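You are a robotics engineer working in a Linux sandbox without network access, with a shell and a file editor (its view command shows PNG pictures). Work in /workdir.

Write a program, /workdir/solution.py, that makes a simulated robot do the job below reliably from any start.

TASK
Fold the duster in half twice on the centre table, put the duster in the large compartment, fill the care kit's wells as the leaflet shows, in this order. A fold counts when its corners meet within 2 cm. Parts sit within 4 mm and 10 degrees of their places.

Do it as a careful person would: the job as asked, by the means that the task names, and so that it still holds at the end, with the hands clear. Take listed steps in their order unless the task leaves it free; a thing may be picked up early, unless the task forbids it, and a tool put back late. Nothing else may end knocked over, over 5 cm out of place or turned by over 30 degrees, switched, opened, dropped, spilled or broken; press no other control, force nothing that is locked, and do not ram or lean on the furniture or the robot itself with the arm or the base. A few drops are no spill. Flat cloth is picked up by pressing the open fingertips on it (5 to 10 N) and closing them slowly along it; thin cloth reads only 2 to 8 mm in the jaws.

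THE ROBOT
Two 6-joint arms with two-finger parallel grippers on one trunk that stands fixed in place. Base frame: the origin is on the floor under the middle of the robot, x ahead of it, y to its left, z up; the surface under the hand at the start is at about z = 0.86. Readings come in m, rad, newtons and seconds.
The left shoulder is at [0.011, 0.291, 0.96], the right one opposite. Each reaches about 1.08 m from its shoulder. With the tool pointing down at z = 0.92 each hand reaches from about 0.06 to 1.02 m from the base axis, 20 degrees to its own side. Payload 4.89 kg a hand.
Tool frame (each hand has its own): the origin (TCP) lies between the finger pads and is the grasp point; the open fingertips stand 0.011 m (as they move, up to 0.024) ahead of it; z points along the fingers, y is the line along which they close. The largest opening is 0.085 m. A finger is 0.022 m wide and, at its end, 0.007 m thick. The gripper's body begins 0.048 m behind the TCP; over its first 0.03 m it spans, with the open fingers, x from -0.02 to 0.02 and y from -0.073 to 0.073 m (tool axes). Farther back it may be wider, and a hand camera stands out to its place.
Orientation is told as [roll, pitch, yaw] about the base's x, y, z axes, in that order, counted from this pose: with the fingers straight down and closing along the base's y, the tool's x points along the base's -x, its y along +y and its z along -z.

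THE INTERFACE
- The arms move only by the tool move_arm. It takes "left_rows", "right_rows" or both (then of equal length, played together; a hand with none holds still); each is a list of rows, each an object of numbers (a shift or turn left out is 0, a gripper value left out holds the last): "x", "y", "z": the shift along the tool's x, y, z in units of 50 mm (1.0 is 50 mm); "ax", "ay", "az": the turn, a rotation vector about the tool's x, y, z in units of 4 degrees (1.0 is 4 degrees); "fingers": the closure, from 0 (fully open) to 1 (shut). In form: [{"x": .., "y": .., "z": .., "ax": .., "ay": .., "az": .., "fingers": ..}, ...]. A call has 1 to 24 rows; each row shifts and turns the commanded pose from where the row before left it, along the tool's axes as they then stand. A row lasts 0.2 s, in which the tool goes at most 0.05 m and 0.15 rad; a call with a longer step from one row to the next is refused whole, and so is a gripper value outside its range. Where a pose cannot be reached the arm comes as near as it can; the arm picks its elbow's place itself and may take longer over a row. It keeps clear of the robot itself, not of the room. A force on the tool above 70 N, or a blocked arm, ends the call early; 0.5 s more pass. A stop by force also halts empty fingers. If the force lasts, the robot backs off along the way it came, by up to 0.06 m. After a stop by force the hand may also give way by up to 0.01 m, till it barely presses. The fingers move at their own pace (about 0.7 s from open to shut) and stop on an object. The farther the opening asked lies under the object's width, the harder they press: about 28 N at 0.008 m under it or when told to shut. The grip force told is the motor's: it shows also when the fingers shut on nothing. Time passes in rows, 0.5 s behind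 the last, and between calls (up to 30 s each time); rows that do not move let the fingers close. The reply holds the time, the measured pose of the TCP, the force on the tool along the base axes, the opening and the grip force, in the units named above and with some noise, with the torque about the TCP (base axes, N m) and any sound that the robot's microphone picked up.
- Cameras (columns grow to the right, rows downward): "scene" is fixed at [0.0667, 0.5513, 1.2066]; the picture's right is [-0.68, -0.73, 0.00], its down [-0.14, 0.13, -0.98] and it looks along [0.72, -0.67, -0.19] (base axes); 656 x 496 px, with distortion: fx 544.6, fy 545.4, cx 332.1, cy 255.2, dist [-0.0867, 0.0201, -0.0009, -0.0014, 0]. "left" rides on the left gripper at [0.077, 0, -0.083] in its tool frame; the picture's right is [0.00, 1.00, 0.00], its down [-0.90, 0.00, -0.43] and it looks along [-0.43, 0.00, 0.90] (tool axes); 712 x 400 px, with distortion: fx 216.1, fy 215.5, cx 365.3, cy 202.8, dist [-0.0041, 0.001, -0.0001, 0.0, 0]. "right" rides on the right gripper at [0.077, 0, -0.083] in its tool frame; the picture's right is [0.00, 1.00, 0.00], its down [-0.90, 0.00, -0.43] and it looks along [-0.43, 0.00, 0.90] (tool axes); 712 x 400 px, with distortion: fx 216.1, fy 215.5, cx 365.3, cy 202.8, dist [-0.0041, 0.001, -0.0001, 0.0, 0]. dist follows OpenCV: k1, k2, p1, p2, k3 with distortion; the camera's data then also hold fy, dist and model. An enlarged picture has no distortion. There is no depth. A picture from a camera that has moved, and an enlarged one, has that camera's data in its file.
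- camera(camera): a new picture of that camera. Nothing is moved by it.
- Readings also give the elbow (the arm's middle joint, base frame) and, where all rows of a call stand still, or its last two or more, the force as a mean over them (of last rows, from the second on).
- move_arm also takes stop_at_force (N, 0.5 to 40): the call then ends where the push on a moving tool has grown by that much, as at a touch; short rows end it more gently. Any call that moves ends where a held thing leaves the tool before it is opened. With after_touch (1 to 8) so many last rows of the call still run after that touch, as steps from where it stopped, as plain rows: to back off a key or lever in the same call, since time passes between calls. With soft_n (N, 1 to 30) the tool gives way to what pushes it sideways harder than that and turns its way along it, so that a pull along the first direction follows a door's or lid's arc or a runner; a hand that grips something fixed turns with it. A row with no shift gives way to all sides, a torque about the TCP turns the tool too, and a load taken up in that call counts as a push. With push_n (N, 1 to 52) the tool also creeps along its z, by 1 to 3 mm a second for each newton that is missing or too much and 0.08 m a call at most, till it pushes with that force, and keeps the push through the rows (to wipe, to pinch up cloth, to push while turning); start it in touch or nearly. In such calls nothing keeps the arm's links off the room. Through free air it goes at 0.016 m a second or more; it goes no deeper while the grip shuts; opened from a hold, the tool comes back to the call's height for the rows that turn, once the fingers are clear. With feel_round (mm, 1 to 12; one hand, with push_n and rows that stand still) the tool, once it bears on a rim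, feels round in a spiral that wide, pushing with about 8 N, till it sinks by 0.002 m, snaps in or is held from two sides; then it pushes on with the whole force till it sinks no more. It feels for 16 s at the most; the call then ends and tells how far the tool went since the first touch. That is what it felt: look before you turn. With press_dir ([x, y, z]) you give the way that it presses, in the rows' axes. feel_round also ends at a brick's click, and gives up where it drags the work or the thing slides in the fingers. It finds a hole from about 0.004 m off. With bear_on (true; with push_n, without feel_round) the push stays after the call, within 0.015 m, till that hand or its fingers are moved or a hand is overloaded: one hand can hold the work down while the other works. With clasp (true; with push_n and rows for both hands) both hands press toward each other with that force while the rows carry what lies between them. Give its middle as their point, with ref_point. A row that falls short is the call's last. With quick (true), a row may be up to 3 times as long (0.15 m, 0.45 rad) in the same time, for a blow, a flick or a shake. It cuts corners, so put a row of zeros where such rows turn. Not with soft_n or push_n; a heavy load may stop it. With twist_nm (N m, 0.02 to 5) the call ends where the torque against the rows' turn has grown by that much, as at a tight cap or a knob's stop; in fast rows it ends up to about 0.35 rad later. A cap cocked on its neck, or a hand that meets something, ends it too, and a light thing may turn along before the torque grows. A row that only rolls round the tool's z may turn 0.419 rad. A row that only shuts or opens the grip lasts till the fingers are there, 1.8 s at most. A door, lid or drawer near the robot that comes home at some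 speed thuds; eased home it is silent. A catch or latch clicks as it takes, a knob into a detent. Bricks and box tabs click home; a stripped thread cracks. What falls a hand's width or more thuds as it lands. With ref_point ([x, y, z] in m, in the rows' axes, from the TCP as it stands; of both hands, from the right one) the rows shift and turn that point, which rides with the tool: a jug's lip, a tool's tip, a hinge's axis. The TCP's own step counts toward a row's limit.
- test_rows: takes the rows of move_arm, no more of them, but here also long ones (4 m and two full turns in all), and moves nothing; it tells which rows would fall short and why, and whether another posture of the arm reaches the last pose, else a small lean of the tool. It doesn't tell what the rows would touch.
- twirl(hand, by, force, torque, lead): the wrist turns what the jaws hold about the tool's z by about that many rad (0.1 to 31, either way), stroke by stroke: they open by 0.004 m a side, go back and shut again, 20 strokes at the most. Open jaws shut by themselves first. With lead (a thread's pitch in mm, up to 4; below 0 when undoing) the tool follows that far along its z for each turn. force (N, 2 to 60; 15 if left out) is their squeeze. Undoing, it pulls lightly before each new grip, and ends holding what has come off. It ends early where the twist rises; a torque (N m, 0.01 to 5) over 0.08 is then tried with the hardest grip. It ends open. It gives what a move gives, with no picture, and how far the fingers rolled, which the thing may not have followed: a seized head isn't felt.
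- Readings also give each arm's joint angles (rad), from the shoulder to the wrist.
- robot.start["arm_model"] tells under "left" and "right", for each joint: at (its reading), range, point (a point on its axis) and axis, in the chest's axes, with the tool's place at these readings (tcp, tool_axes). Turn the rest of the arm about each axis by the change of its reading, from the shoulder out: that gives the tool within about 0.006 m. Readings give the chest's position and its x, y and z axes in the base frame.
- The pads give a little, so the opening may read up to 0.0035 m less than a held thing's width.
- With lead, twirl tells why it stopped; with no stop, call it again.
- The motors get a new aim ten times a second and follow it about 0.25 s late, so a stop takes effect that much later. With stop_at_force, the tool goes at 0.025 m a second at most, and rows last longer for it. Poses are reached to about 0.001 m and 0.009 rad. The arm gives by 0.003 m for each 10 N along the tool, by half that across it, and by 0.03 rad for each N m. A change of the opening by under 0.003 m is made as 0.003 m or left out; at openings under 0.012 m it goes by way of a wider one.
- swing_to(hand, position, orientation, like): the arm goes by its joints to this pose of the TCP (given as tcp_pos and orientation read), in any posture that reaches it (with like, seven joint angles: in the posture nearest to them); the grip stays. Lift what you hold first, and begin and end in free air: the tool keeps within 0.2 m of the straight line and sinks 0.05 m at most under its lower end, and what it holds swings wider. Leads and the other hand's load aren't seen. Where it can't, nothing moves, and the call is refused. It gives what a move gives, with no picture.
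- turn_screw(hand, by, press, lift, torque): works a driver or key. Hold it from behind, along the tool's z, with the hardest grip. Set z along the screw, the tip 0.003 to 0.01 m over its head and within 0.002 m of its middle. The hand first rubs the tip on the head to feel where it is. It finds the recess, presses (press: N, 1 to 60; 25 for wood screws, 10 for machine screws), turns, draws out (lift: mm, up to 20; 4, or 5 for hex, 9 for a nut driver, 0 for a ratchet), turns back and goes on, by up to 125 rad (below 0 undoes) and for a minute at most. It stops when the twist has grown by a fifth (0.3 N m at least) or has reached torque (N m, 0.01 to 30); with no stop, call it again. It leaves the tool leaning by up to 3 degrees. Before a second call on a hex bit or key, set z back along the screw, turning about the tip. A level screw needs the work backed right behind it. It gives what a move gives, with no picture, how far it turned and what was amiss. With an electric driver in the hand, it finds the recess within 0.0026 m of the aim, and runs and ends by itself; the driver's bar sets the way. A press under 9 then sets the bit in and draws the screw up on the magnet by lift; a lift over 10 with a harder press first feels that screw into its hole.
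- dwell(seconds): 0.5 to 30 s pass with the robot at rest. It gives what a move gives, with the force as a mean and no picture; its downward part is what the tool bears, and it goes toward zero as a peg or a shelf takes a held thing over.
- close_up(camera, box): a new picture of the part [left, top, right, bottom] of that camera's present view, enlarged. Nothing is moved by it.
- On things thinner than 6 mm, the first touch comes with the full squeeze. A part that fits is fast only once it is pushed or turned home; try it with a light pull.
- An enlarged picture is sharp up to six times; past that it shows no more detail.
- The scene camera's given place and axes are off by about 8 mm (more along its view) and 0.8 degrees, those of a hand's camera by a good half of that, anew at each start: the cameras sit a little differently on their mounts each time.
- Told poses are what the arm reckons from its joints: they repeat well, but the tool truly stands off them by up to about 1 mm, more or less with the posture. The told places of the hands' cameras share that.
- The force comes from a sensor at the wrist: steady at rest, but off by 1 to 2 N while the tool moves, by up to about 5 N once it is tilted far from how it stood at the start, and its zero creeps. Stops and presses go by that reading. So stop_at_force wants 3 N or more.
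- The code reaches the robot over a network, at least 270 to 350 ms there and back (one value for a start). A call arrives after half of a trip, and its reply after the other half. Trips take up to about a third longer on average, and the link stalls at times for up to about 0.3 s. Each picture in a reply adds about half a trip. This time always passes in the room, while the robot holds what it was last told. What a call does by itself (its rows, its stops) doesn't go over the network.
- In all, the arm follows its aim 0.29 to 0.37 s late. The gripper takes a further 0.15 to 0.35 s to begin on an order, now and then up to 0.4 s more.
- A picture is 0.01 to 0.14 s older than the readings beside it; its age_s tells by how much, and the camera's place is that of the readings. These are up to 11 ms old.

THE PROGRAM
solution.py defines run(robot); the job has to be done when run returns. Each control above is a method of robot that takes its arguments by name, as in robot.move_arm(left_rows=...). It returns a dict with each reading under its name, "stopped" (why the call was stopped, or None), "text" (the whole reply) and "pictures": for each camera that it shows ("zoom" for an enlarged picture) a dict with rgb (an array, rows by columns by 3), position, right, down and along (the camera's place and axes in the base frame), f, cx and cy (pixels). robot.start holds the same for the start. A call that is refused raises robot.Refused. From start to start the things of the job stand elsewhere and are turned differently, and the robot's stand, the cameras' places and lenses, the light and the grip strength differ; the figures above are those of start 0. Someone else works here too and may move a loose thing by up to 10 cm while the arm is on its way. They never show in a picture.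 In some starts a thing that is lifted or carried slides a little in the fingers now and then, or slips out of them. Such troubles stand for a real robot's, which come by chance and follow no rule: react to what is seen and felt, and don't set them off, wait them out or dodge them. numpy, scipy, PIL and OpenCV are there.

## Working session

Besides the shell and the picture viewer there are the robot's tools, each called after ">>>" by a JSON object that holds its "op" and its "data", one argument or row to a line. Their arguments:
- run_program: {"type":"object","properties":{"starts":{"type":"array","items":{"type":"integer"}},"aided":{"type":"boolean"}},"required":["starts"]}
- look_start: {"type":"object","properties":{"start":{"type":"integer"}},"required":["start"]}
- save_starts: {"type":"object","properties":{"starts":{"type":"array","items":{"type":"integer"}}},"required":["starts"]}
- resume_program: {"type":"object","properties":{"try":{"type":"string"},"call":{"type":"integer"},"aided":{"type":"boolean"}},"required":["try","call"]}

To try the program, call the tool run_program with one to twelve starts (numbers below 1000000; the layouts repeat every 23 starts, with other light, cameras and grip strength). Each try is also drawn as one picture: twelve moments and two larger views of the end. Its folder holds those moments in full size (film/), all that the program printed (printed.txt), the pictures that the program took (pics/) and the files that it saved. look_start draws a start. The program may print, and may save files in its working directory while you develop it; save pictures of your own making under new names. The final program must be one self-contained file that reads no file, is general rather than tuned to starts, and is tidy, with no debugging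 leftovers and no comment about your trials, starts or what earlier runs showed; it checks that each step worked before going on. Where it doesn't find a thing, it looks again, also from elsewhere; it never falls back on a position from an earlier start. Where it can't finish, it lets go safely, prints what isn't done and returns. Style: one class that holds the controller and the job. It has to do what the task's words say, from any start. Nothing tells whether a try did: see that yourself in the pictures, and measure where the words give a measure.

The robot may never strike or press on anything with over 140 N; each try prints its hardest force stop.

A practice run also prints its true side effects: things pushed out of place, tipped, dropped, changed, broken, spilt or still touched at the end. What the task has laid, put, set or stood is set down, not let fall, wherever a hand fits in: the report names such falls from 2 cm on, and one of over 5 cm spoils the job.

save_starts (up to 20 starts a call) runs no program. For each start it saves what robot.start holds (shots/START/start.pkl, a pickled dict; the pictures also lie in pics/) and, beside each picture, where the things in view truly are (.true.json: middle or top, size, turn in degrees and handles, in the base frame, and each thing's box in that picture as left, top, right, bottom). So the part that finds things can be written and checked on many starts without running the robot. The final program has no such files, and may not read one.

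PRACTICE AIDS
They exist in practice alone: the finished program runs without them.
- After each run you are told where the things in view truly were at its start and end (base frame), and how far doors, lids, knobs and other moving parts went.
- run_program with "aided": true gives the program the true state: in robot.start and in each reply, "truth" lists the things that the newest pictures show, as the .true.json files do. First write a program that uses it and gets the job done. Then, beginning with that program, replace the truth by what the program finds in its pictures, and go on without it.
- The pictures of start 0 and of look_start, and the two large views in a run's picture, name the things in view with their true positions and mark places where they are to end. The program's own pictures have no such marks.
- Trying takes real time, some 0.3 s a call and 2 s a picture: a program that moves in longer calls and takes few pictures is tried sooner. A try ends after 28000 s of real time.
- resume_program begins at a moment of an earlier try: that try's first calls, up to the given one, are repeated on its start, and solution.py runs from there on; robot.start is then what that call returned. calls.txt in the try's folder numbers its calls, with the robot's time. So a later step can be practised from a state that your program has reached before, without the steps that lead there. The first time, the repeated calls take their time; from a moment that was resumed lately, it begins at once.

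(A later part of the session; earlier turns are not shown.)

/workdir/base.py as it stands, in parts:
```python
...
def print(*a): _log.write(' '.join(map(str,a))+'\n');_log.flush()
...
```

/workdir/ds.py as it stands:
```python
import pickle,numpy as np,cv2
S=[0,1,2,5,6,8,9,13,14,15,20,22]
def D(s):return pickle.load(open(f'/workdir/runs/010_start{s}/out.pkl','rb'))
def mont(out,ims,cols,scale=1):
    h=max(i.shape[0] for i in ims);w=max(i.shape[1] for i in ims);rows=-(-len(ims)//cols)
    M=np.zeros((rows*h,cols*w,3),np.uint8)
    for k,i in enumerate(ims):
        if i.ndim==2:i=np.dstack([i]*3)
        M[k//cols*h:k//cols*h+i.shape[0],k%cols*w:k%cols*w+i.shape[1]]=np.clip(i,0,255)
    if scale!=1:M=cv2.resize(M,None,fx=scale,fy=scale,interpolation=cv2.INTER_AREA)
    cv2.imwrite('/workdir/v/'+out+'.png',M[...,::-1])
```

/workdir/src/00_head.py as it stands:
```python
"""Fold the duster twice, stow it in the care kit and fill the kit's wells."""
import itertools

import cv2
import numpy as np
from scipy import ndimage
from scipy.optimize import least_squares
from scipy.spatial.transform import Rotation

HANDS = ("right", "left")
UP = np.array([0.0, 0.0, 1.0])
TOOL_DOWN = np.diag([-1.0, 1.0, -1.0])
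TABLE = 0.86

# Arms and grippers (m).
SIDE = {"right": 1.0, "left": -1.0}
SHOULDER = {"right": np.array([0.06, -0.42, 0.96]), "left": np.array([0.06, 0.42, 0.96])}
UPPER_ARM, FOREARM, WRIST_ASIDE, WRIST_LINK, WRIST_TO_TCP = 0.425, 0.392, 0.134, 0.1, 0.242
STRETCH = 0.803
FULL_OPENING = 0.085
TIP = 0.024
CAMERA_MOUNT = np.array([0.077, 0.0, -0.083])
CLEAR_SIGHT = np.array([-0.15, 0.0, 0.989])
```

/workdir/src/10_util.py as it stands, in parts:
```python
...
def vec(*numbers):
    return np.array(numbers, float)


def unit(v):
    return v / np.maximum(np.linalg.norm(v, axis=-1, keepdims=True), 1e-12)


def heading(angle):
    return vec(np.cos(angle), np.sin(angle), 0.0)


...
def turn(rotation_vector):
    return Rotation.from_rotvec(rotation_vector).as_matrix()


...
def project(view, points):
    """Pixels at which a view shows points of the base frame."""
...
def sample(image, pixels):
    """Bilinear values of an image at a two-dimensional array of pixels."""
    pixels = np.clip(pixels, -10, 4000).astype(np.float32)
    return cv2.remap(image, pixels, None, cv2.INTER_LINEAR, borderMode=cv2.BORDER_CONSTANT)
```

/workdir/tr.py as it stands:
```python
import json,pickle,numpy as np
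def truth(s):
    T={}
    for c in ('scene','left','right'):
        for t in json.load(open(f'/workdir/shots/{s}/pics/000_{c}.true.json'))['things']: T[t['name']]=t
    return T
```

View /workdir/v/a.png

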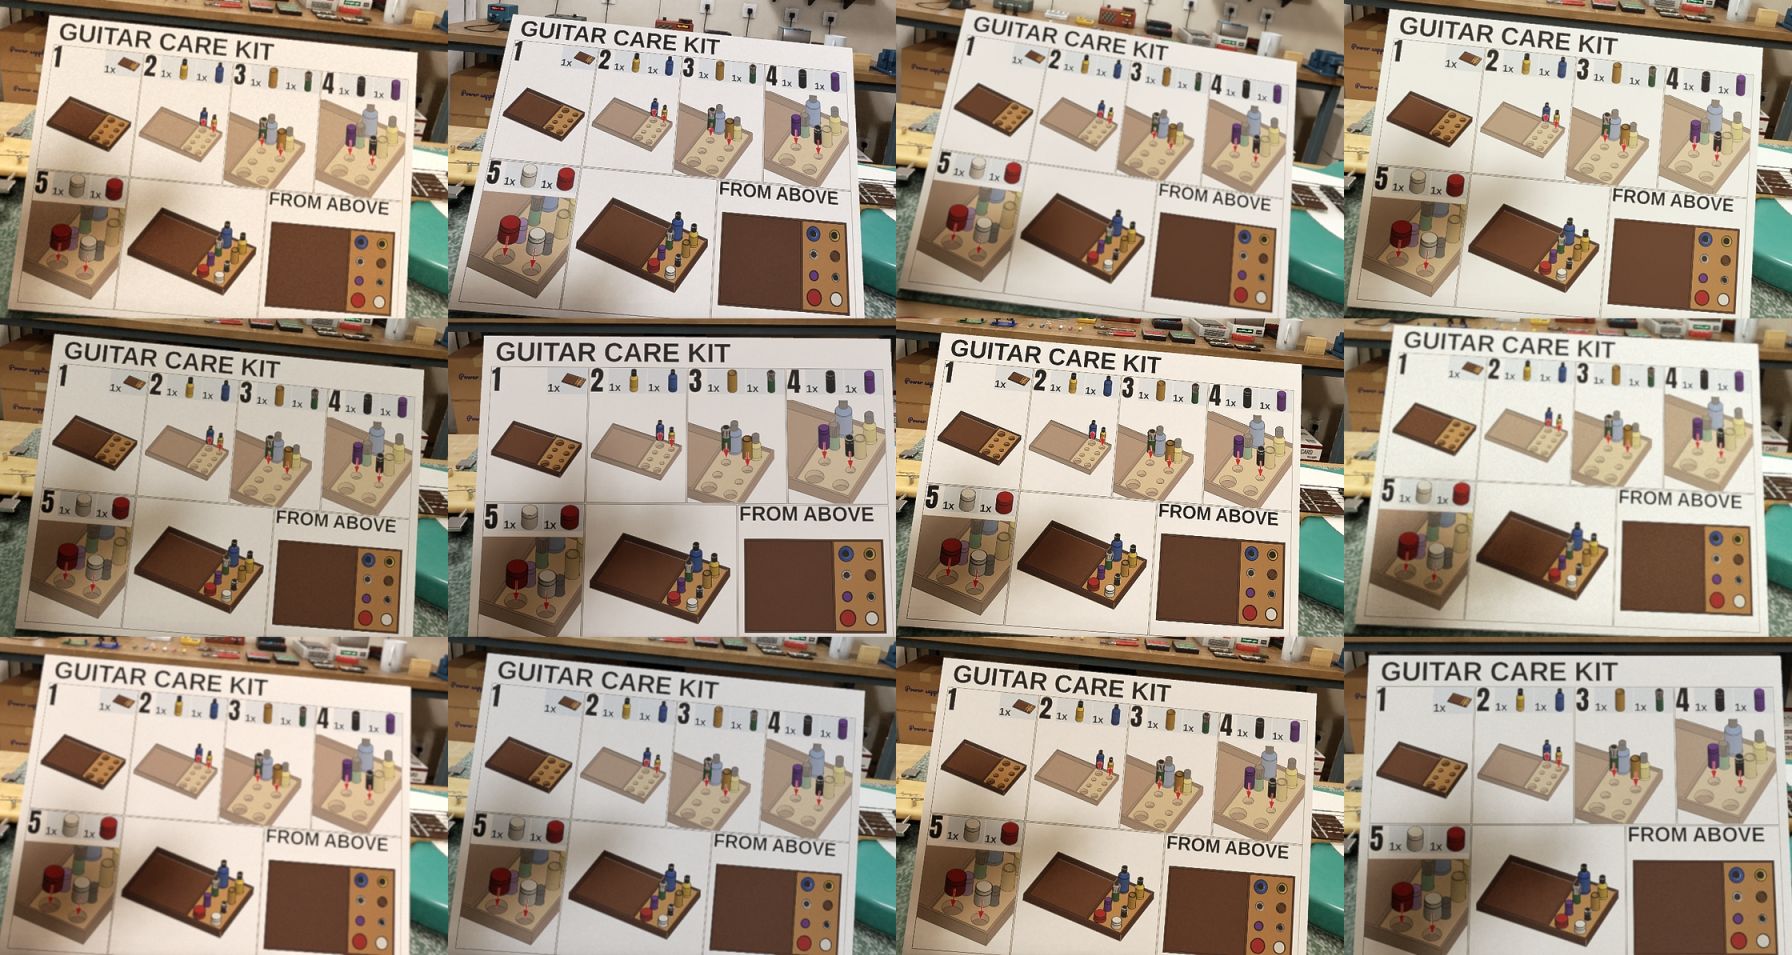

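View /workdir/v/b.png

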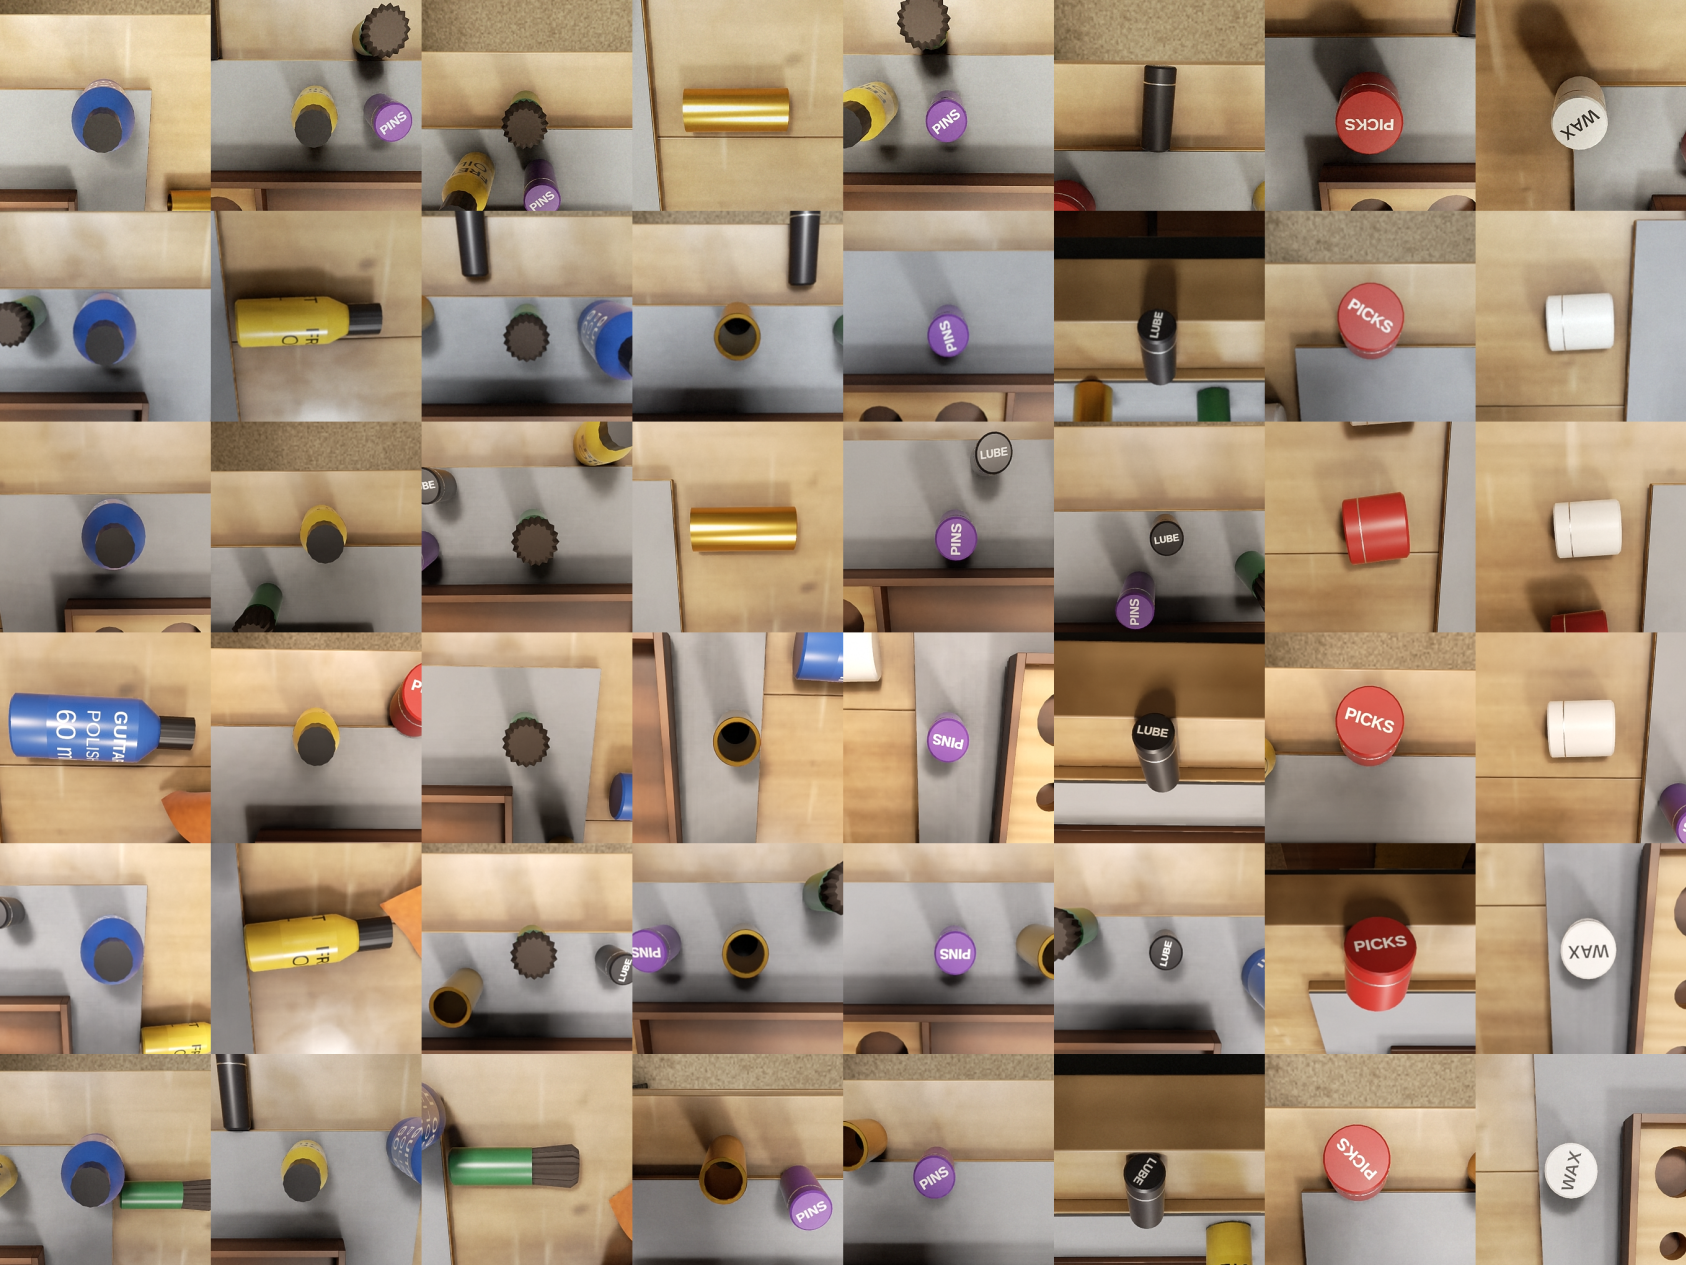

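```bash
cd /workdir; python3 -c "
from ds import *
from tr import truth
d=D(1);print(d['T']['pick tin']);print(d['T']['wax pot'])
for s in range(23):
    T=truth(s);c=np.array(T['large compartment']['top']) if 'large compartment' in T else None
    print(s,[(n.split()[0][:4],round(t['tilt']),round(t['yaw']),np.round(np.array(t['centre'])-c*[1,1,0],3).tolist()) for n,t in T.items() if n.split()[-1] in('bottle','brush','slide','tube','stick','tin','pot') and t['tilt']>2])
"
python3 -c "
from ds import *
ims=[]
for s,n in [(6,'polish bottle'),(1,'fret oil bottle'),(22,'dusting brush'),(6,'bridge pin tube'),(0,'lube stick'),(2,'pick tin'),(2,'wax pot'),(0,'guitar slide')]:
    d=D(s);ims.append(d[n]['rgb'][100:300,156:556])
mont('b',ims,3,1.4)
"
```

```text
{'name': 'pick tin', 'centre': [0.681, -0.344, 0.882], 'size': [0.036, 0.036, 0.034], 'yaw': 60.0, 'tilt': 22, 'foot_top_z': [0.857, 0.907]}
{'name': 'wax pot', 'centre': [0.749, -0.421, 0.875], 'size': [0.03, 0.03, 0.036], 'yaw': -177.0, 'tilt': 90, 'foot_top_z': [0.857, 0.892]}
0 [('guit', 90, 0, [-0.092, 0.212, 0.872]), ('lube', 90, 86, [-0.205, -0.135, 0.869])]
1 [('fret', 90, 1, [-0.091, 0.21, 0.873]), ('lube', 90, 92, [-0.217, -0.013, 0.869]), ('pick', 22, 60, [-0.198, -0.233, 0.882]), ('wax', 90, -177, [-0.13, -0.31, 0.875])]
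2 [('guit', 90, 0, [-0.156, 0.203, 0.872]), ('pick', 90, -173, [-0.091, -0.32, 0.878]), ('wax', 90, 4, [-0.158, -0.317, 0.875])]
3 [('wax', 91, -93, [-0.223, -0.245, 0.875])]
4 []
5 [('brid', 90, -90, [-0.211, -0.111, 0.871]), ('wax', 90, -4, [-0.143, -0.319, 0.875])]
6 [('poli', 90, 0, [-0.111, 0.231, 0.877]), ('brid', 90, -96, [-0.216, -0.001, 0.871]), ('pick', 90, -91, [-0.215, -0.194, 0.878]), ('wax', 90, 96, [-0.225, -0.069, 0.875])]
7 [('wax', 90, -92, [-0.2, -0.252, 0.875])]
8 [('fret', 90, 15, [-0.195, 0.207, 0.873]), ('pick', 90, 2, [-0.09, -0.313, 0.878])]
9 [('poli', 90, 178, [-0.098, 0.231, 0.877]), ('lube', 90, 97, [-0.211, 0.01, 0.869]), ('pick', 21, 74, [-0.198, -0.111, 0.882]), ('wax', 90, 2, [-0.105, -0.32, 0.875])]
10 [('wax', 90, 6, [-0.143, -0.316, 0.875])]
11 []
12 [('poli', 90, 1, [-0.129, 0.234, 0.877]), ('brid', 90, -87, [-0.209, -0.137, 0.871]), ('wax', 91, -95, [-0.223, -0.08, 0.875])]
13 [('poli', 90, 180, [-0.178, 0.242, 0.877]), ('lube', 90, 87, [-0.207, -0.091, 0.869]), ('wax', 90, 178, [-0.061, -0.325, 0.875])]
14 [('fret', 90, 5, [-0.069, 0.205, 0.873]), ('pick', 91, 87, [-0.219, -0.237, 0.878])]
15 [('poli', 90, 0, [-0.114, 0.226, 0.877]), ('wax', 90, 93, [-0.206, -0.323, 0.875])]
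16 [('pick', 24, 81, [-0.196, -0.143, 0.882])]
17 [('wax', 91, 79, [-0.226, -0.084, 0.875])]
18 []
19 [('wax', 90, 176, [-0.153, -0.321, 0.875])]
20 [('lube', 90, -6, [-0.082, 0.193, 0.869])]
21 [('brid', 90, 90, [-0.209, -0.132, 0.871])]
22 [('dust', 89, 0, [-0.146, 0.204, 0.871]), ('lube', 90, -90, [-0.205, 0.032, 0.869]), ('pick', 21, -134, [-0.199, -0.245, 0.882])]
```

View /workdir/v/b.png

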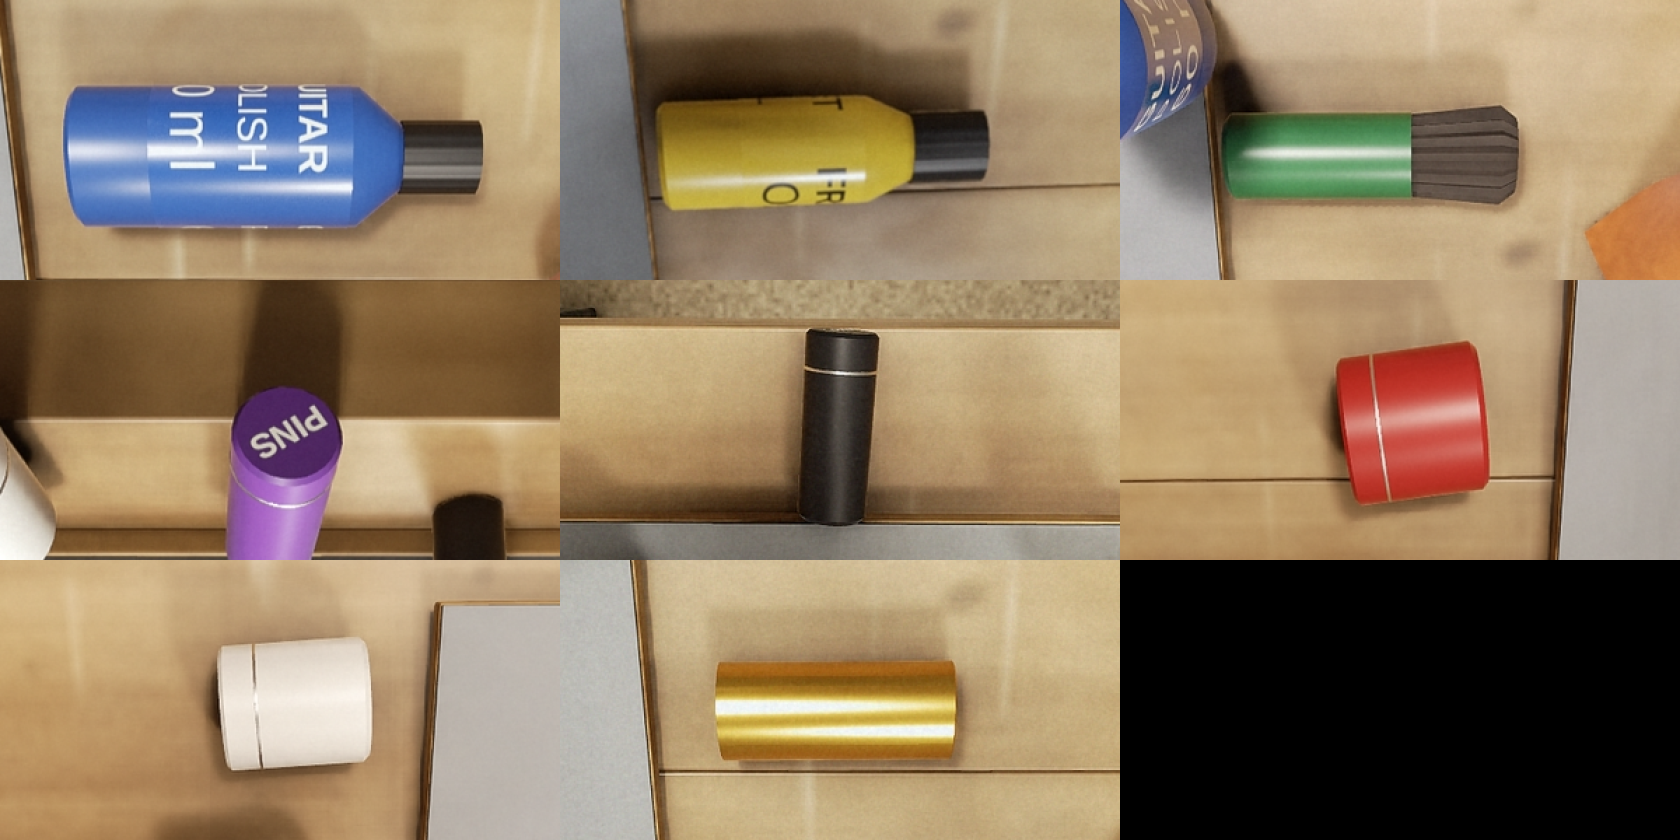

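```bash
cd /workdir; cat > w1.py <<'E'
from ds import *
exec(open('src/00_head.py').read());exec(open('src/10_util.py').read())
def rect(v,c,half,z,res=0.0005):
    xs=c[0]+np.arange(half[0],-half[0],-res);ys=c[1]+np.arange(half[1],-half[1],-res)
    P=np.stack([*np.meshgrid(xs,ys,indexing='ij'),np.full((len(xs),len(ys)),z)],-1)
    return sample(v['rgb'],project(v,P))
if __name__=='__main__':
    d=D(6);c=d['c']
    ims=[rect(d['cal%d'%k],c+[0,-0.161,0],(0.12,0.08),0.89) for k in range(5)]
    ims.append(np.mean(ims,0))
    mont('a',ims,6,0.9)
E
python3 w1.py
```

```text
(no output)
```

View /workdir/v/a.png

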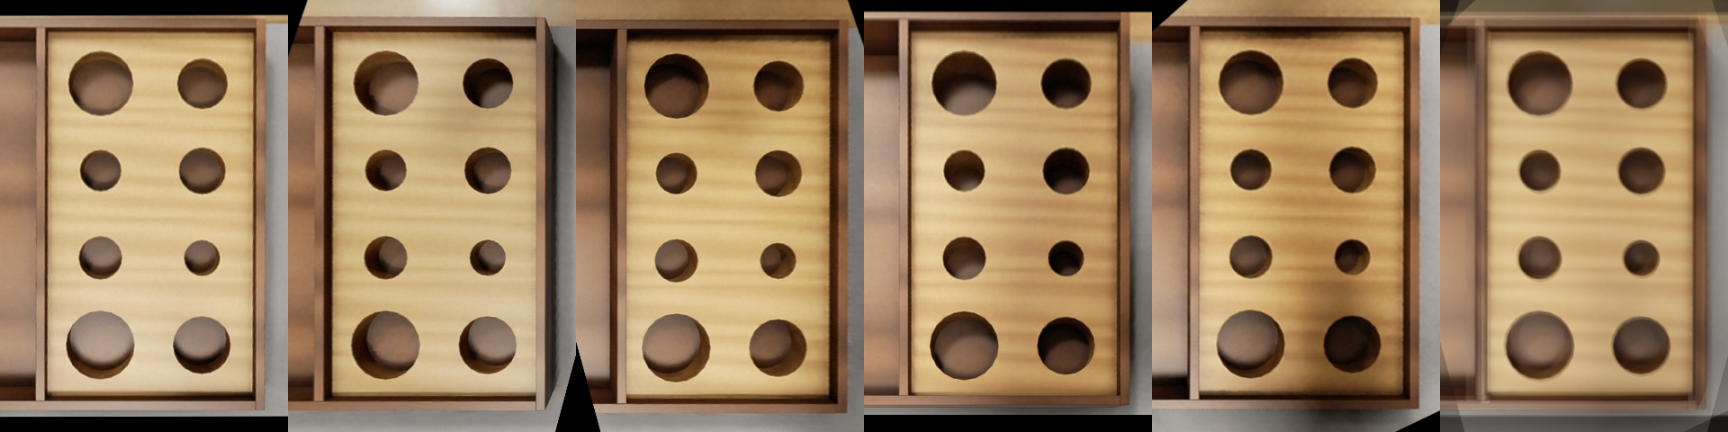

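```bash
cd /workdir; cat > w2.py <<'E'
from ds import *
exec(open('src/00_head.py').read());exec(open('src/10_util.py').read())
def mounted(view, mount):
    position, axes = view["told"]
    return {**view, "position": position + axes @ mount[:3], "axes": axes @ turn(mount[3:])}
def find_edges(view,points,outward,reach):
    pixels=project(view,points);tang=np.cross(UP,outward)
    t=unit(project(view,points+1e-4*tang)-pixels);n=t[:,::-1]*[1,-1];n*=np.sign(np.sum(n*(project(view,points+1e-4*outward)-pixels),1))[:,None]
    steps=np.arange(-reach,reach+.01,0.5)
    img=cv2.GaussianBlur(view['rgb'][...,1].astype(np.float32),(0,0),0.8)
    prof=sample(img,pixels[:,None]+steps[:,None]*n[:,None])
    g=np.gradient(prof,axis=1);k=np.clip(g.argmax(1),1,len(steps)-2);i=np.arange(len(k))
    a,b,c=g[i,k-1],g[i,k],g[i,k+1];off=steps[k]+0.25*(a-c)/np.minimum(a-2*b+c,-1e-6)
    good=(b>1.5)&(np.abs(off)<reach)&(prof.min(1)>0)
    return pixels+off[:,None]*n,n,good
ang=np.arange(24)*np.pi/12;ring=np.stack([np.cos(ang),np.sin(ang),0*ang],1)
W0=np.array([[x,y,r] for x,rs in((.0735,(.014,.018)),(.025,(.013,.011)),(-.023,(.01,.012)),(-.0715,(.016,.019))) for y,r in zip((-.193,-.1365),rs)])
res=[]
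for s in S:
    d=D(s);c=d['c'];V=[d['cal%d'%k] for k in range(5)]
    def pts(p):
        W=p[7:].reshape(8,3)
        return (np.c_[W[:,:2]+c[:2],np.full(8,p[6])][:,None]+W[:,2,None,None]*ring).reshape(-1,3)
    p=np.r_[np.zeros(6),0.89,W0.ravel()]
    for reach in(10,5,3):
        E=[find_edges(mounted(v,p[:6]),pts(p),np.tile(ring,(8,1)),reach) for v in V]
        def f(p):return np.concatenate([(np.sum((project(mounted(v,p[:6]),pts(p))-e)*n,1))[g] for v,(e,n,g) in zip(V,E)]+[p[:3]/.004*.3,p[3:6]/.008*.3])
        r=least_squares(f,p,loss='cauchy',f_scale=0.7,x_scale=0.001);p=r.x
    print(s,np.round(p[:3]*1000,1),np.round(np.degrees(p[3:6]),2),'z',round(p[6],4),'mean',np.round(p[7:].reshape(8,3).mean(0)*1000,1),'res',round(np.median(np.abs(r.fun)),2),len(r.fun));res.append(p[7:].reshape(8,3))
print(np.round(np.mean(res,0)*1000,2));print(np.round(np.std(res,0)*1000,2).max(0))
E
python3 w2.py
```

```text
0 [  1.6   8.8 -32.1] [-0.38 -0.13 -0.34] z 0.889 mean [   0.8 -163.8   15.9] res 0.12 966
1 [  1.8   7.2 -32.6] [-0.41 -0.36  0.47] z 0.8898 mean [   0.9 -163.1   15.7] res 0.15 966
2 [-3.8  4.8 -4.9] [0.32 0.1  0.38] z 0.8897 mean [ 1.000e-01 -1.619e+02  1.440e+01] res 0.19 966
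5 [-4.9  0.3 -8.6] [-0.26  0.33 -0.12] z 0.8889 mean [  -0.3 -163.7   14.3] res 0.13 966
6 [ 1.1 -1.3  2.7] [ 0.11  0.06 -0.37] z 0.8894 mean [   0.2 -163.9   13.9] res 0.1 966
8 [-4.1  1.2 -3.2] [-0.04 -0.83  0.6 ] z 0.8907 mean [  -0.6 -162.7   14.1] res 0.13 964
9 [ -4.2  24.6 -60.9] [-0.6   1.29 -1.05] z 0.8885 mean [-1.000e-01 -1.626e+02  1.780e+01] res 0.15 966
13 [  1.1   5.3 -16.5] [-0.15 -0.63 -0.22] z 0.8896 mean [  -0.8 -162.4   14.6] res 0.11 966
14 [ -4.5  11.6 -11.6] [ 0.09  0.26 -0.63] z 0.8892 mean [   1.4 -163.9   14.8] res 0.16 819
15 [ 0.8 -4.   2.7] [-0.11 -0.87  0.75] z 0.8897 mean [   0.6 -162.9   13.6] res 0.18 966
20 [-5.9  1.8  1.1] [-0.08  0.37  0.31] z 0.8897 mean [   0.3 -164.2   13.9] res 0.09 966
22 [  6.4   3.7 -12.9] [-0.01  0.05  0.27] z 0.8895 mean [ 1.000e-01 -1.645e+02  1.480e+01] res 0.17 966
[[  76.62 -193.08   14.57]
 [  76.65 -133.55   18.81]
 [  26.49 -193.09   13.69]
 [  25.65 -133.52   11.94]
 [ -25.41 -193.08   10.35]
 [ -25.37 -133.5    12.5 ]
 [ -76.46 -193.02   16.75]
 [ -76.43 -133.47   19.92]]
[5.95 2.92 1.5 ]
```

```bash
cd /workdir; sed -i "s/V=\[d\['cal%d'%k\] for k in range(5)\]/V=[d['cal%d'%k] for k in range(5)]+[d['first']]/; s/for reach in(10,5,3):/for reach in(10,5,3,3):/; s/np.tile(ring,(8,1)),reach) for v in V/np.tile(ring,(8,1)),reach*v['focal'][0]\/450) for v in V/" w2.py; python3 w2.py
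```

```text
0 [ 1.4 -0.9 -0.2] [-0.39 -0.1  -0.43] z 0.8895 mean [   0.7 -163.4   14. ] res 0.15 1158
1 [ 0.6 -3.1  1.1] [-0.49  0.01  0.08] z 0.8902 mean [   0.9 -162.7   13.8] res 0.18 1156
2 [-3.8  2.2  3. ] [0.29 0.17 0.24] z 0.8898 mean [ 1.000e-01 -1.618e+02  1.390e+01] res 0.18 1158
5 [-4.5 -2.1 -1.1] [-0.29  0.24 -0.08] z 0.889 mean [  -0.3 -163.7   13.9] res 0.15 1158
6 [ 1.3 -1.5  2.8] [ 0.08  0.03 -0.43] z 0.8894 mean [   0.2 -163.9   13.9] res 0.12 1158
8 [-5.8 -0.7 -0.1] [-0.25 -0.13 -0.27] z 0.8907 mean [  -0.6 -162.6   13.9] res 0.15 1158
9 [-1.9  3.9  3.4] [-0.56  0.8  -0.51] z 0.8896 mean [  -0.  -162.1   14. ] res 0.21 1121
13 [ 0.2  0.7 -3.1] [-0.24 -0.31 -0.67] z 0.8899 mean [  -0.8 -162.3   13.8] res 0.14 1158
14 [-3.6  7.3  0.7] [ 0.04  0.03 -0.37] z 0.8896 mean [   1.4 -163.7   14.1] res 0.18 1055
15 [-0.4 -4.3  1. ] [-0.27 -0.33 -0.08] z 0.8897 mean [   0.6 -162.9   13.6] res 0.2 1154
20 [-6.   2.1 -0.3] [-0.11  0.41  0.22] z 0.8897 mean [   0.3 -164.2   14. ] res 0.11 1158
22 [ 6.  -1.3  2.6] [-0.1   0.09  0.19] z 0.8899 mean [ 1.000e-01 -1.643e+02  1.390e+01] res 0.17 1158
[[  71.99 -190.86   13.66]
 [  71.83 -134.99   17.64]
 [  24.98 -191.     12.84]
 [  23.99 -135.13   11.19]
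 [ -23.75 -191.13    9.74]
 [ -23.89 -135.27   11.72]
 [ -71.63 -191.27   15.7 ]
 [ -71.79 -135.41   18.68]]
[2.9  0.83 0.5 ]
```

```bash
cd /workdir
cat > w3.py <<'E'
from w1 import *
for s in S:
    d=D(s);c=d['c'];o=[]
    for k in ['first','sv0','sv1','sv2','cal0','cal3','wax pot','polish bottle','zone']:
        v=d[k];P=np.array([[[c[0]+x,c[1]+y,0.87] for x in np.arange(-.175,.11,.005) for y in np.arange(-.275,.16,.005) if x<-.115 or y<-.235 or y>.115]])
        px=project(v,P);im=sample(v['rgb'],px)[0];im=im[im.min(1)>0]
        o.append(np.median(im,0).astype(int).tolist() if len(im)>30 else None)
    print(s,*[('%d,%d,%d'%tuple(x) if x else '-') for x in o])
d=D(6);c=d['c']
ims=[rect(d[k],c+[-0.13,-0.05,0],(0.13,0.42),z,0.0005) for k,z in(('first',0.86),('first',0.87))]
a=np.maximum(rect(d['sv0'],c+[-0.13,-0.05,0],(0.13,0.42),.86),0);ims[1]=a
for im in ims:
    for x in(-.209,-.182):cv2.line(im,(0,int(-x/.0005)),(60,int(-x/.0005)),(255,0,0),1)
mont('a',ims,1,0.9)
E
python3 w3.py; python3 -c "
from tr import truth
T=truth(6)
for n in T:
  if n.split()[-1] not in('bottle','brush','slide','tube','stick','tin','pot'):print({k:v for k,v in T[n].items() if k!='box'})"
```

```text
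0 187,177,169 187,175,164 190,178,172 170,167,159 181,178,171 155,150,141 178,168,160 160,155,151 217,208,199
1 168,170,173 160,162,167 167,165,174 139,140,147 139,142,147 127,128,131 183,186,191 151,154,160 189,189,195
2 178,166,158 166,156,152 166,157,150 149,141,133 166,159,152 144,136,129 185,178,171 155,147,141 197,196,195
5 210,195,191 210,194,191 184,168,164 189,175,174 199,188,186 196,182,176 205,194,193 203,191,189 195,195,190
6 177,174,169 174,172,169 171,166,161 156,151,144 166,164,160 142,139,135 180,178,175 175,171,166 161,157,150
8 167,168,173 142,143,148 153,149,155 151,151,157 173,174,179 161,160,160 149,150,154 153,153,160 184,182,185
9 190,179,166 202,191,182 167,155,145 155,145,136 181,169,162 153,143,134 192,181,178 151,141,133 196,192,187
13 169,167,162 161,157,153 175,169,162 172,170,164 154,153,148 161,158,151 183,183,180 178,178,172 190,193,189
14 185,179,178 183,176,179 174,165,167 131,127,127 178,173,173 168,162,155 168,164,164 159,155,159 189,182,179
15 177,175,179 180,178,183 166,158,163 177,174,177 186,188,194 150,151,156 176,178,183 181,183,188 179,181,186
20 190,185,181 178,175,171 162,156,150 164,160,160 179,177,175 152,149,145 159,154,150 151,147,147 187,180,172
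22 197,192,190 180,177,176 185,180,178 168,162,158 181,178,176 127,122,121 184,181,180 144,136,134 185,186,187
{'name': 'duster', 'centre': [0.714, 0.224, 0.882], 'corners': [[0.674, 0.313, 0.861], [0.684, 0.161, 0.887], [0.764, 0.128, 0.861], [0.745, 0.299, 0.864]], 'top_z': 0.927, 'own_corners': [[0.764, 0.128, 0.861], [0.762, 0.239, 0.861], [0.674, 0.313, 0.861], [0.706, 0.146, 0.862]], 'lies_open': 0.21}
{'name': 'centre table', 'top': [1.015, 0.1, 0.86], 'size': [1.46, 0.89], 'yaw': 90.0}
{'name': 'large compartment', 'top': [0.779, -0.161, 0.875], 'size': [0.202, 0.2], 'yaw': -90.0}
{'name': 'packing work board', 'centre': [0.745, -0.22, 0.865], 'size': [0.444, 0.296, 0.01], 'yaw': -90.0, 'tilt': 0, 'foot_top_z': [0.86, 0.87]}
{'name': 'care kit case', 'centre': [0.779, -0.22, 0.883], 'size': [0.33, 0.21, 0.026], 'yaw': -90.0, 'tilt': 0, 'foot_top_z': [0.87, 0.896]}
```

View /workdir/v/a.png

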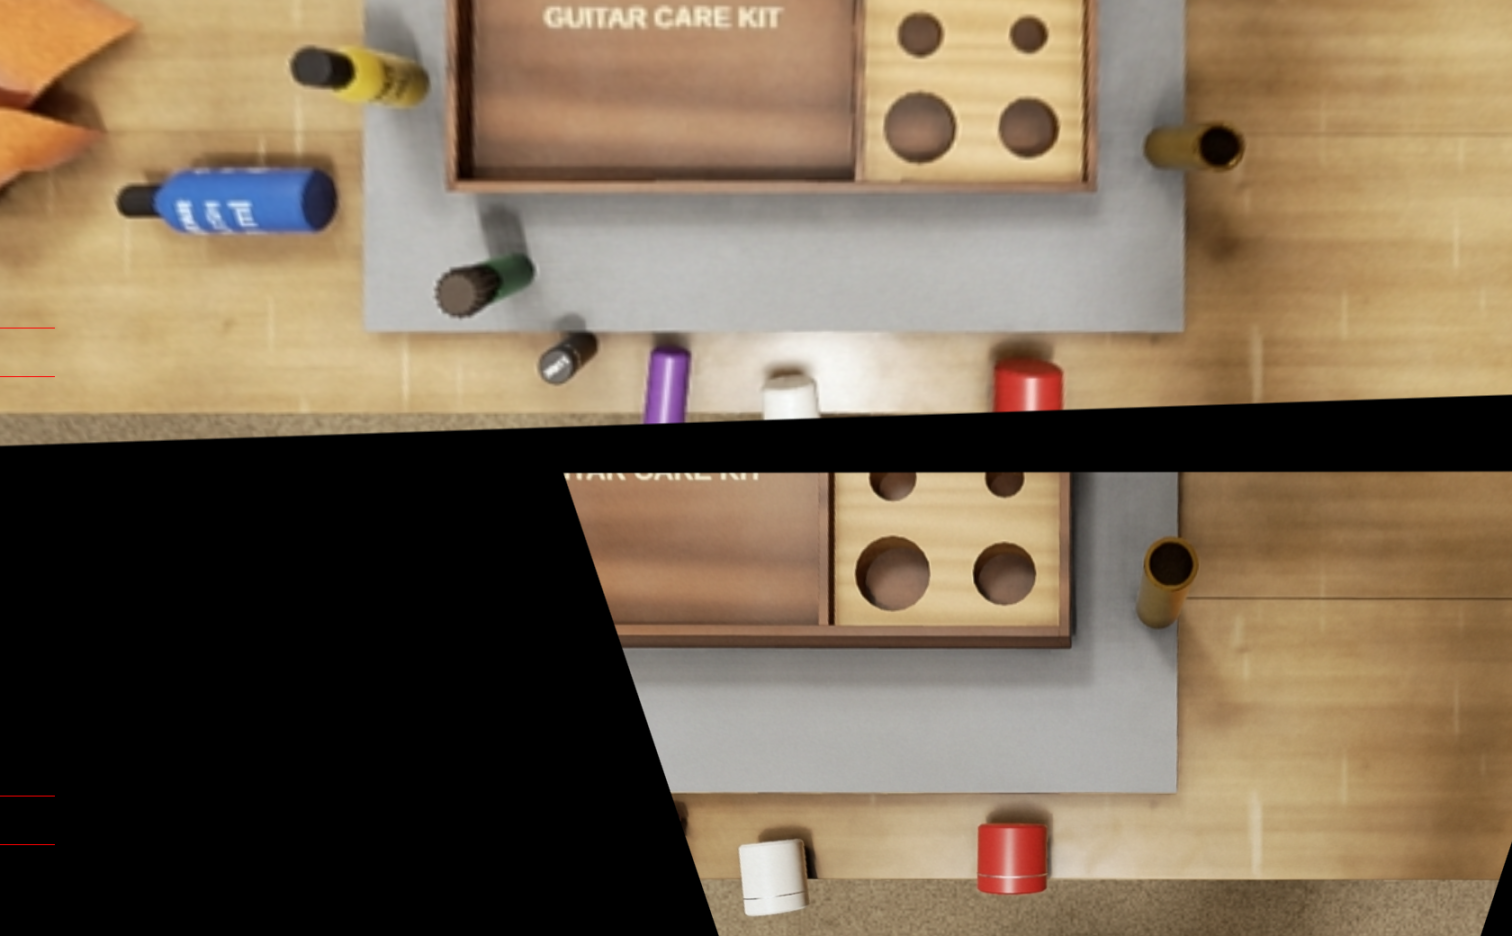

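```bash
cd /workdir
cat > w4.py <<'E'
from w1 import *
from w2h import *
N={'polish bottle':(.017,.1,.068),'fret oil bottle':(.013,.082,.052),'dusting brush':(.0105,.072,.046),'guitar slide':(.012,.058,.058),'bridge pin tube':(.011,.05,.05),'lube stick':(.009,.046,.046),'pick tin':(.018,.034,.034),'wax pot':(.015,.036,.036)}
def tpose(t,c,n):
    m=vec(*t['centre']);h=N[n][1]
    if t['tilt']<5:a=UP
    else:
        a=heading(np.radians(t['yaw']+90))
        rel=m-c;out=vec(0,1,0) if rel[1]>.17 else vec(0,-1,0) if (rel[1]<-.3 and abs(a[1])>.7) else vec(-1,0,0)
        if t['tilt']<60:a=np.cos(np.radians(t['tilt']))*UP+np.sin(np.radians(t['tilt']))*out
        else:a=a*np.sign(a@out)
    return m-a*h/2,a
if __name__=='__main__':
  stats={n:[] for n in list(N)+['table','board','floor','case','cloth']}
  for s in S:
    d=D(s);c=d['c'];mt=mounts[s]
    for k in['sv0','sv1','sv2']+[n for n in N if n in d]:
        v=mounted(d[k],mt)
        P=np.array([[[c[0]+x,c[1]+y,0.87] for x in np.arange(-.175,.11,.005) for y in np.arange(-.275,.16,.005) if x<-.115 or y<-.235 or y>.115]])
        im=sample(v['rgb'],project(v,P))[0];im=im[im.min(1)>0]
        if len(im)<30:continue
        w=np.median(im,0);hsv=cv2.cvtColor((v['rgb']/w).astype(np.float32),cv2.COLOR_RGB2HSV);used=np.zeros(hsv.shape[:2],np.uint8)
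        def mask(P):
            m=np.zeros(hsv.shape[:2],np.uint8);cv2.fillConvexPoly(m,cv2.convexHull(np.clip(project(v,P),-3000,3000).astype(np.int32)),1);return m
        for n,(r,h,hb) in N.items():
            if d['T'][n] is None:continue
            f,a=tpose(d['T'][n],c,n);u=unit(np.cross(a,[.3,.5,.7]));ring=np.cos(ang)[:,None]*u+np.sin(ang)[:,None]*np.cross(a,u)
            used|=mask(np.vstack([f-.004*a+(r+.005)*ring,f+(h+.004)*a+(r+.005)*ring]))
            m=mask(np.vstack([f+.003*a+(r-.002)*ring,f+(hb-.003)*a+(r-.002)*ring]))
            if hb<h:m&=1-mask(np.vstack([f+hb*a+.012*ring,f+h*a+.012*ring]))
            stats[n].append(hsv[m>0][::5])
        for n,(x0,x1,y0,y1,z) in{'table':(-.225,0,-.4,-.29,.86),'table ':(-.225,-.19,-.4,.2,.86),'board':(-.175,-.12,-.27,.15,.87),'case':(-.1,.1,-.1,.1,.88)}.items():
            m=mask(np.array([[c[0]+x,c[1]+y,z] for x in(x0,x1) for y in(y0,y1)]))&(1-used);stats[n.strip()].append(hsv[m>0][::50])
  for n,x in stats.items():
    if not x:continue
    x=np.vstack(x);h=x[:,0];h=np.where(h>330,h-360,h)
    print('%-16s'%n,*[np.round(np.percentile(q,[2,10,30,50,70,90,98]),k).tolist() for q,k in((h,0),(x[:,1],2),(x[:,2],2))])
E
python3 - <<'E'
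src=open('/workdir/w2.py').read()
head=src[:src.index('W0=')]
head+='''
WELLS=np.array([[x,y,r] for x,rs in((.072,(.0138,.0178)),(.024,(.0128,.0113)),(-.024,(.0098,.0118)),(-.072,(.0158,.0188))) for y,r in zip((-.028,.028),rs)])
import os
if not os.path.exists('tmp/mounts.pkl'):
  mounts={}
  for s in S:
    d=D(s);c=d['c'];V=[d['cal%d'%k] for k in range(5)]
    def pts(p):return (np.c_[WELLS[:,:2]+p[6:8],np.full(8,.89)][:,None]+WELLS[:,2,None,None]*ring).reshape(-1,3)
    p=np.r_[np.zeros(6),c[0],c[1]-.163]
    for reach in(12,6,3,3):
        E=[find_edges(mounted(v,p[:6]),pts(p),np.tile(ring,(8,1)),reach) for v in V]
        def f(p):return np.concatenate([(np.sum((project(mounted(v,p[:6]),pts(p))-e)*n,1))[g] for v,(e,n,g) in zip(V,E)]+[p[:3]/.004*.3,p[3:6]/.008*.3])
        r=least_squares(f,p,loss='cauchy',f_scale=0.7,x_scale=0.001);p=r.x
    mounts[s]=p[:6];print(s,np.round(p[:3]*1000,1),np.round(np.degrees(p[3:6]),2),np.round((p[6:]-c[:2])*1000,1),round(np.median(np.abs(r.fun)),2))
  pickle.dump(mounts,open('tmp/mounts.pkl','wb'))
mounts=pickle.load(open('tmp/mounts.pkl','rb'))
'''
open('/workdir/w2h.py','w').write(head)
E
python3 w4.py
```

```text
0 [ 1.6 -0.2 -0.3] [-0.28 -0.24 -0.12] [   0.7 -163.4] 0.19
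1 [ 0.7 -2.7  0. ] [-0.45 -0.03  0.13] [   0.9 -162.7] 0.29
2 [-3.8  2.6  2.5] [0.32 0.13 0.37] [ 1.000e-01 -1.618e+02] 0.18
5 [-4.6 -0.2 -2.4] [-0.04  0.25 -0.02] [  -0.2 -163.6] 0.26
6 [ 1.5 -0.4  2.1] [ 0.22 -0.1  -0.15] [   0.3 -163.8] 0.2
8 [-5.4 -0.7 -0.3] [-0.19 -0.29 -0.08] [  -0.7 -162.7] 0.19
9 [-1.9  4.1  3.2] [-0.56  0.71 -0.28] [  -0.  -162.1] 0.23
13 [ 0.4  1.5 -4.6] [-0.2  -0.37 -0.59] [  -0.8 -162.3] 0.17
14 [-3.2  7.8  0.7] [ 0.11 -0.18 -0.08] [ 1.000e-01 -1.637e+02] 0.21
15 [-0.6 -2.9 -1.6] [-0.18 -0.3  -0.05] [   0.7 -162.9] 0.36
20 [-6.   2.7 -1.1] [-0.04  0.37  0.3 ] [   0.3 -164.2] 0.12
22 [ 6.  -0.6  1.5] [-0.    0.11  0.14] [ 1.000e-01 -1.643e+02] 0.18
polish bottle    [24.0, 216.0, 219.0, 220.0, 223.0, 228.0, 262.0] [0.06, 0.16, 0.41, 0.56, 0.63, 0.68, 0.73] [0.45, 0.6, 0.82, 1.04, 1.22, 1.43, 1.63]
fret oil bottle  [37.0, 40.0, 43.0, 46.0, 50.0, 53.0, 58.0] [0.16, 0.36, 0.57, 0.65, 0.71, 0.79, 0.87] [0.46, 0.73, 0.94, 1.09, 1.32, 1.54, 1.72]
dusting brush    [28.0, 65.0, 111.0, 121.0, 126.0, 132.0, 222.0] [0.06, 0.17, 0.31, 0.41, 0.49, 0.54, 0.65] [0.26, 0.34, 0.41, 0.47, 0.58, 0.89, 1.14]
guitar slide     [0.0, 20.0, 31.0, 36.0, 40.0, 48.0, 124.0] [0.05, 0.4, 0.63, 0.74, 0.83, 0.95, 1.0] [0.01, 0.1, 0.28, 0.72, 0.86, 1.07, 1.39]
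bridge pin tube  [28.0, 264.0, 274.0, 277.0, 279.0, 285.0, 310.0] [0.04, 0.17, 0.35, 0.43, 0.48, 0.56, 0.61] [0.31, 0.45, 0.65, 1.01, 1.16, 1.38, 1.65]
lube stick       [-19.0, 1.0, 19.0, 26.0, 34.0, 144.0, 308.0] [0.01, 0.03, 0.05, 0.09, 0.16, 0.39, 0.61] [0.12, 0.16, 0.28, 0.38, 0.55, 0.94, 1.4]
pick tin         [1.0, 3.0, 4.0, 4.0, 5.0, 9.0, 185.0] [0.07, 0.3, 0.53, 0.63, 0.74, 0.83, 0.89] [0.47, 0.61, 0.89, 1.1, 1.21, 1.31, 1.53]
wax pot          [24.0, 31.0, 40.0, 57.0, 134.0, 194.0, 225.0] [0.01, 0.01, 0.03, 0.05, 0.09, 0.18, 0.34] [0.39, 0.76, 1.14, 1.28, 1.37, 1.51, 1.59]
table            [31.0, 33.0, 36.0, 38.0, 40.0, 45.0, 60.0] [0.12, 0.18, 0.26, 0.31, 0.37, 0.47, 0.53] [0.74, 0.92, 1.1, 1.17, 1.24, 1.4, 1.56]
board            [-3.0, 33.0, 99.0, 168.0, 196.0, 230.0, 294.0] [0.0, 0.01, 0.01, 0.02, 0.03, 0.06, 0.14] [0.59, 0.83, 0.99, 1.05, 1.11, 1.22, 1.48]
case             [20.0, 22.0, 24.0, 25.0, 26.0, 29.0, 41.0] [0.2, 0.28, 0.35, 0.41, 0.47, 0.56, 0.65] [0.34, 0.59, 0.76, 0.87, 0.97, 1.09, 1.3]
```

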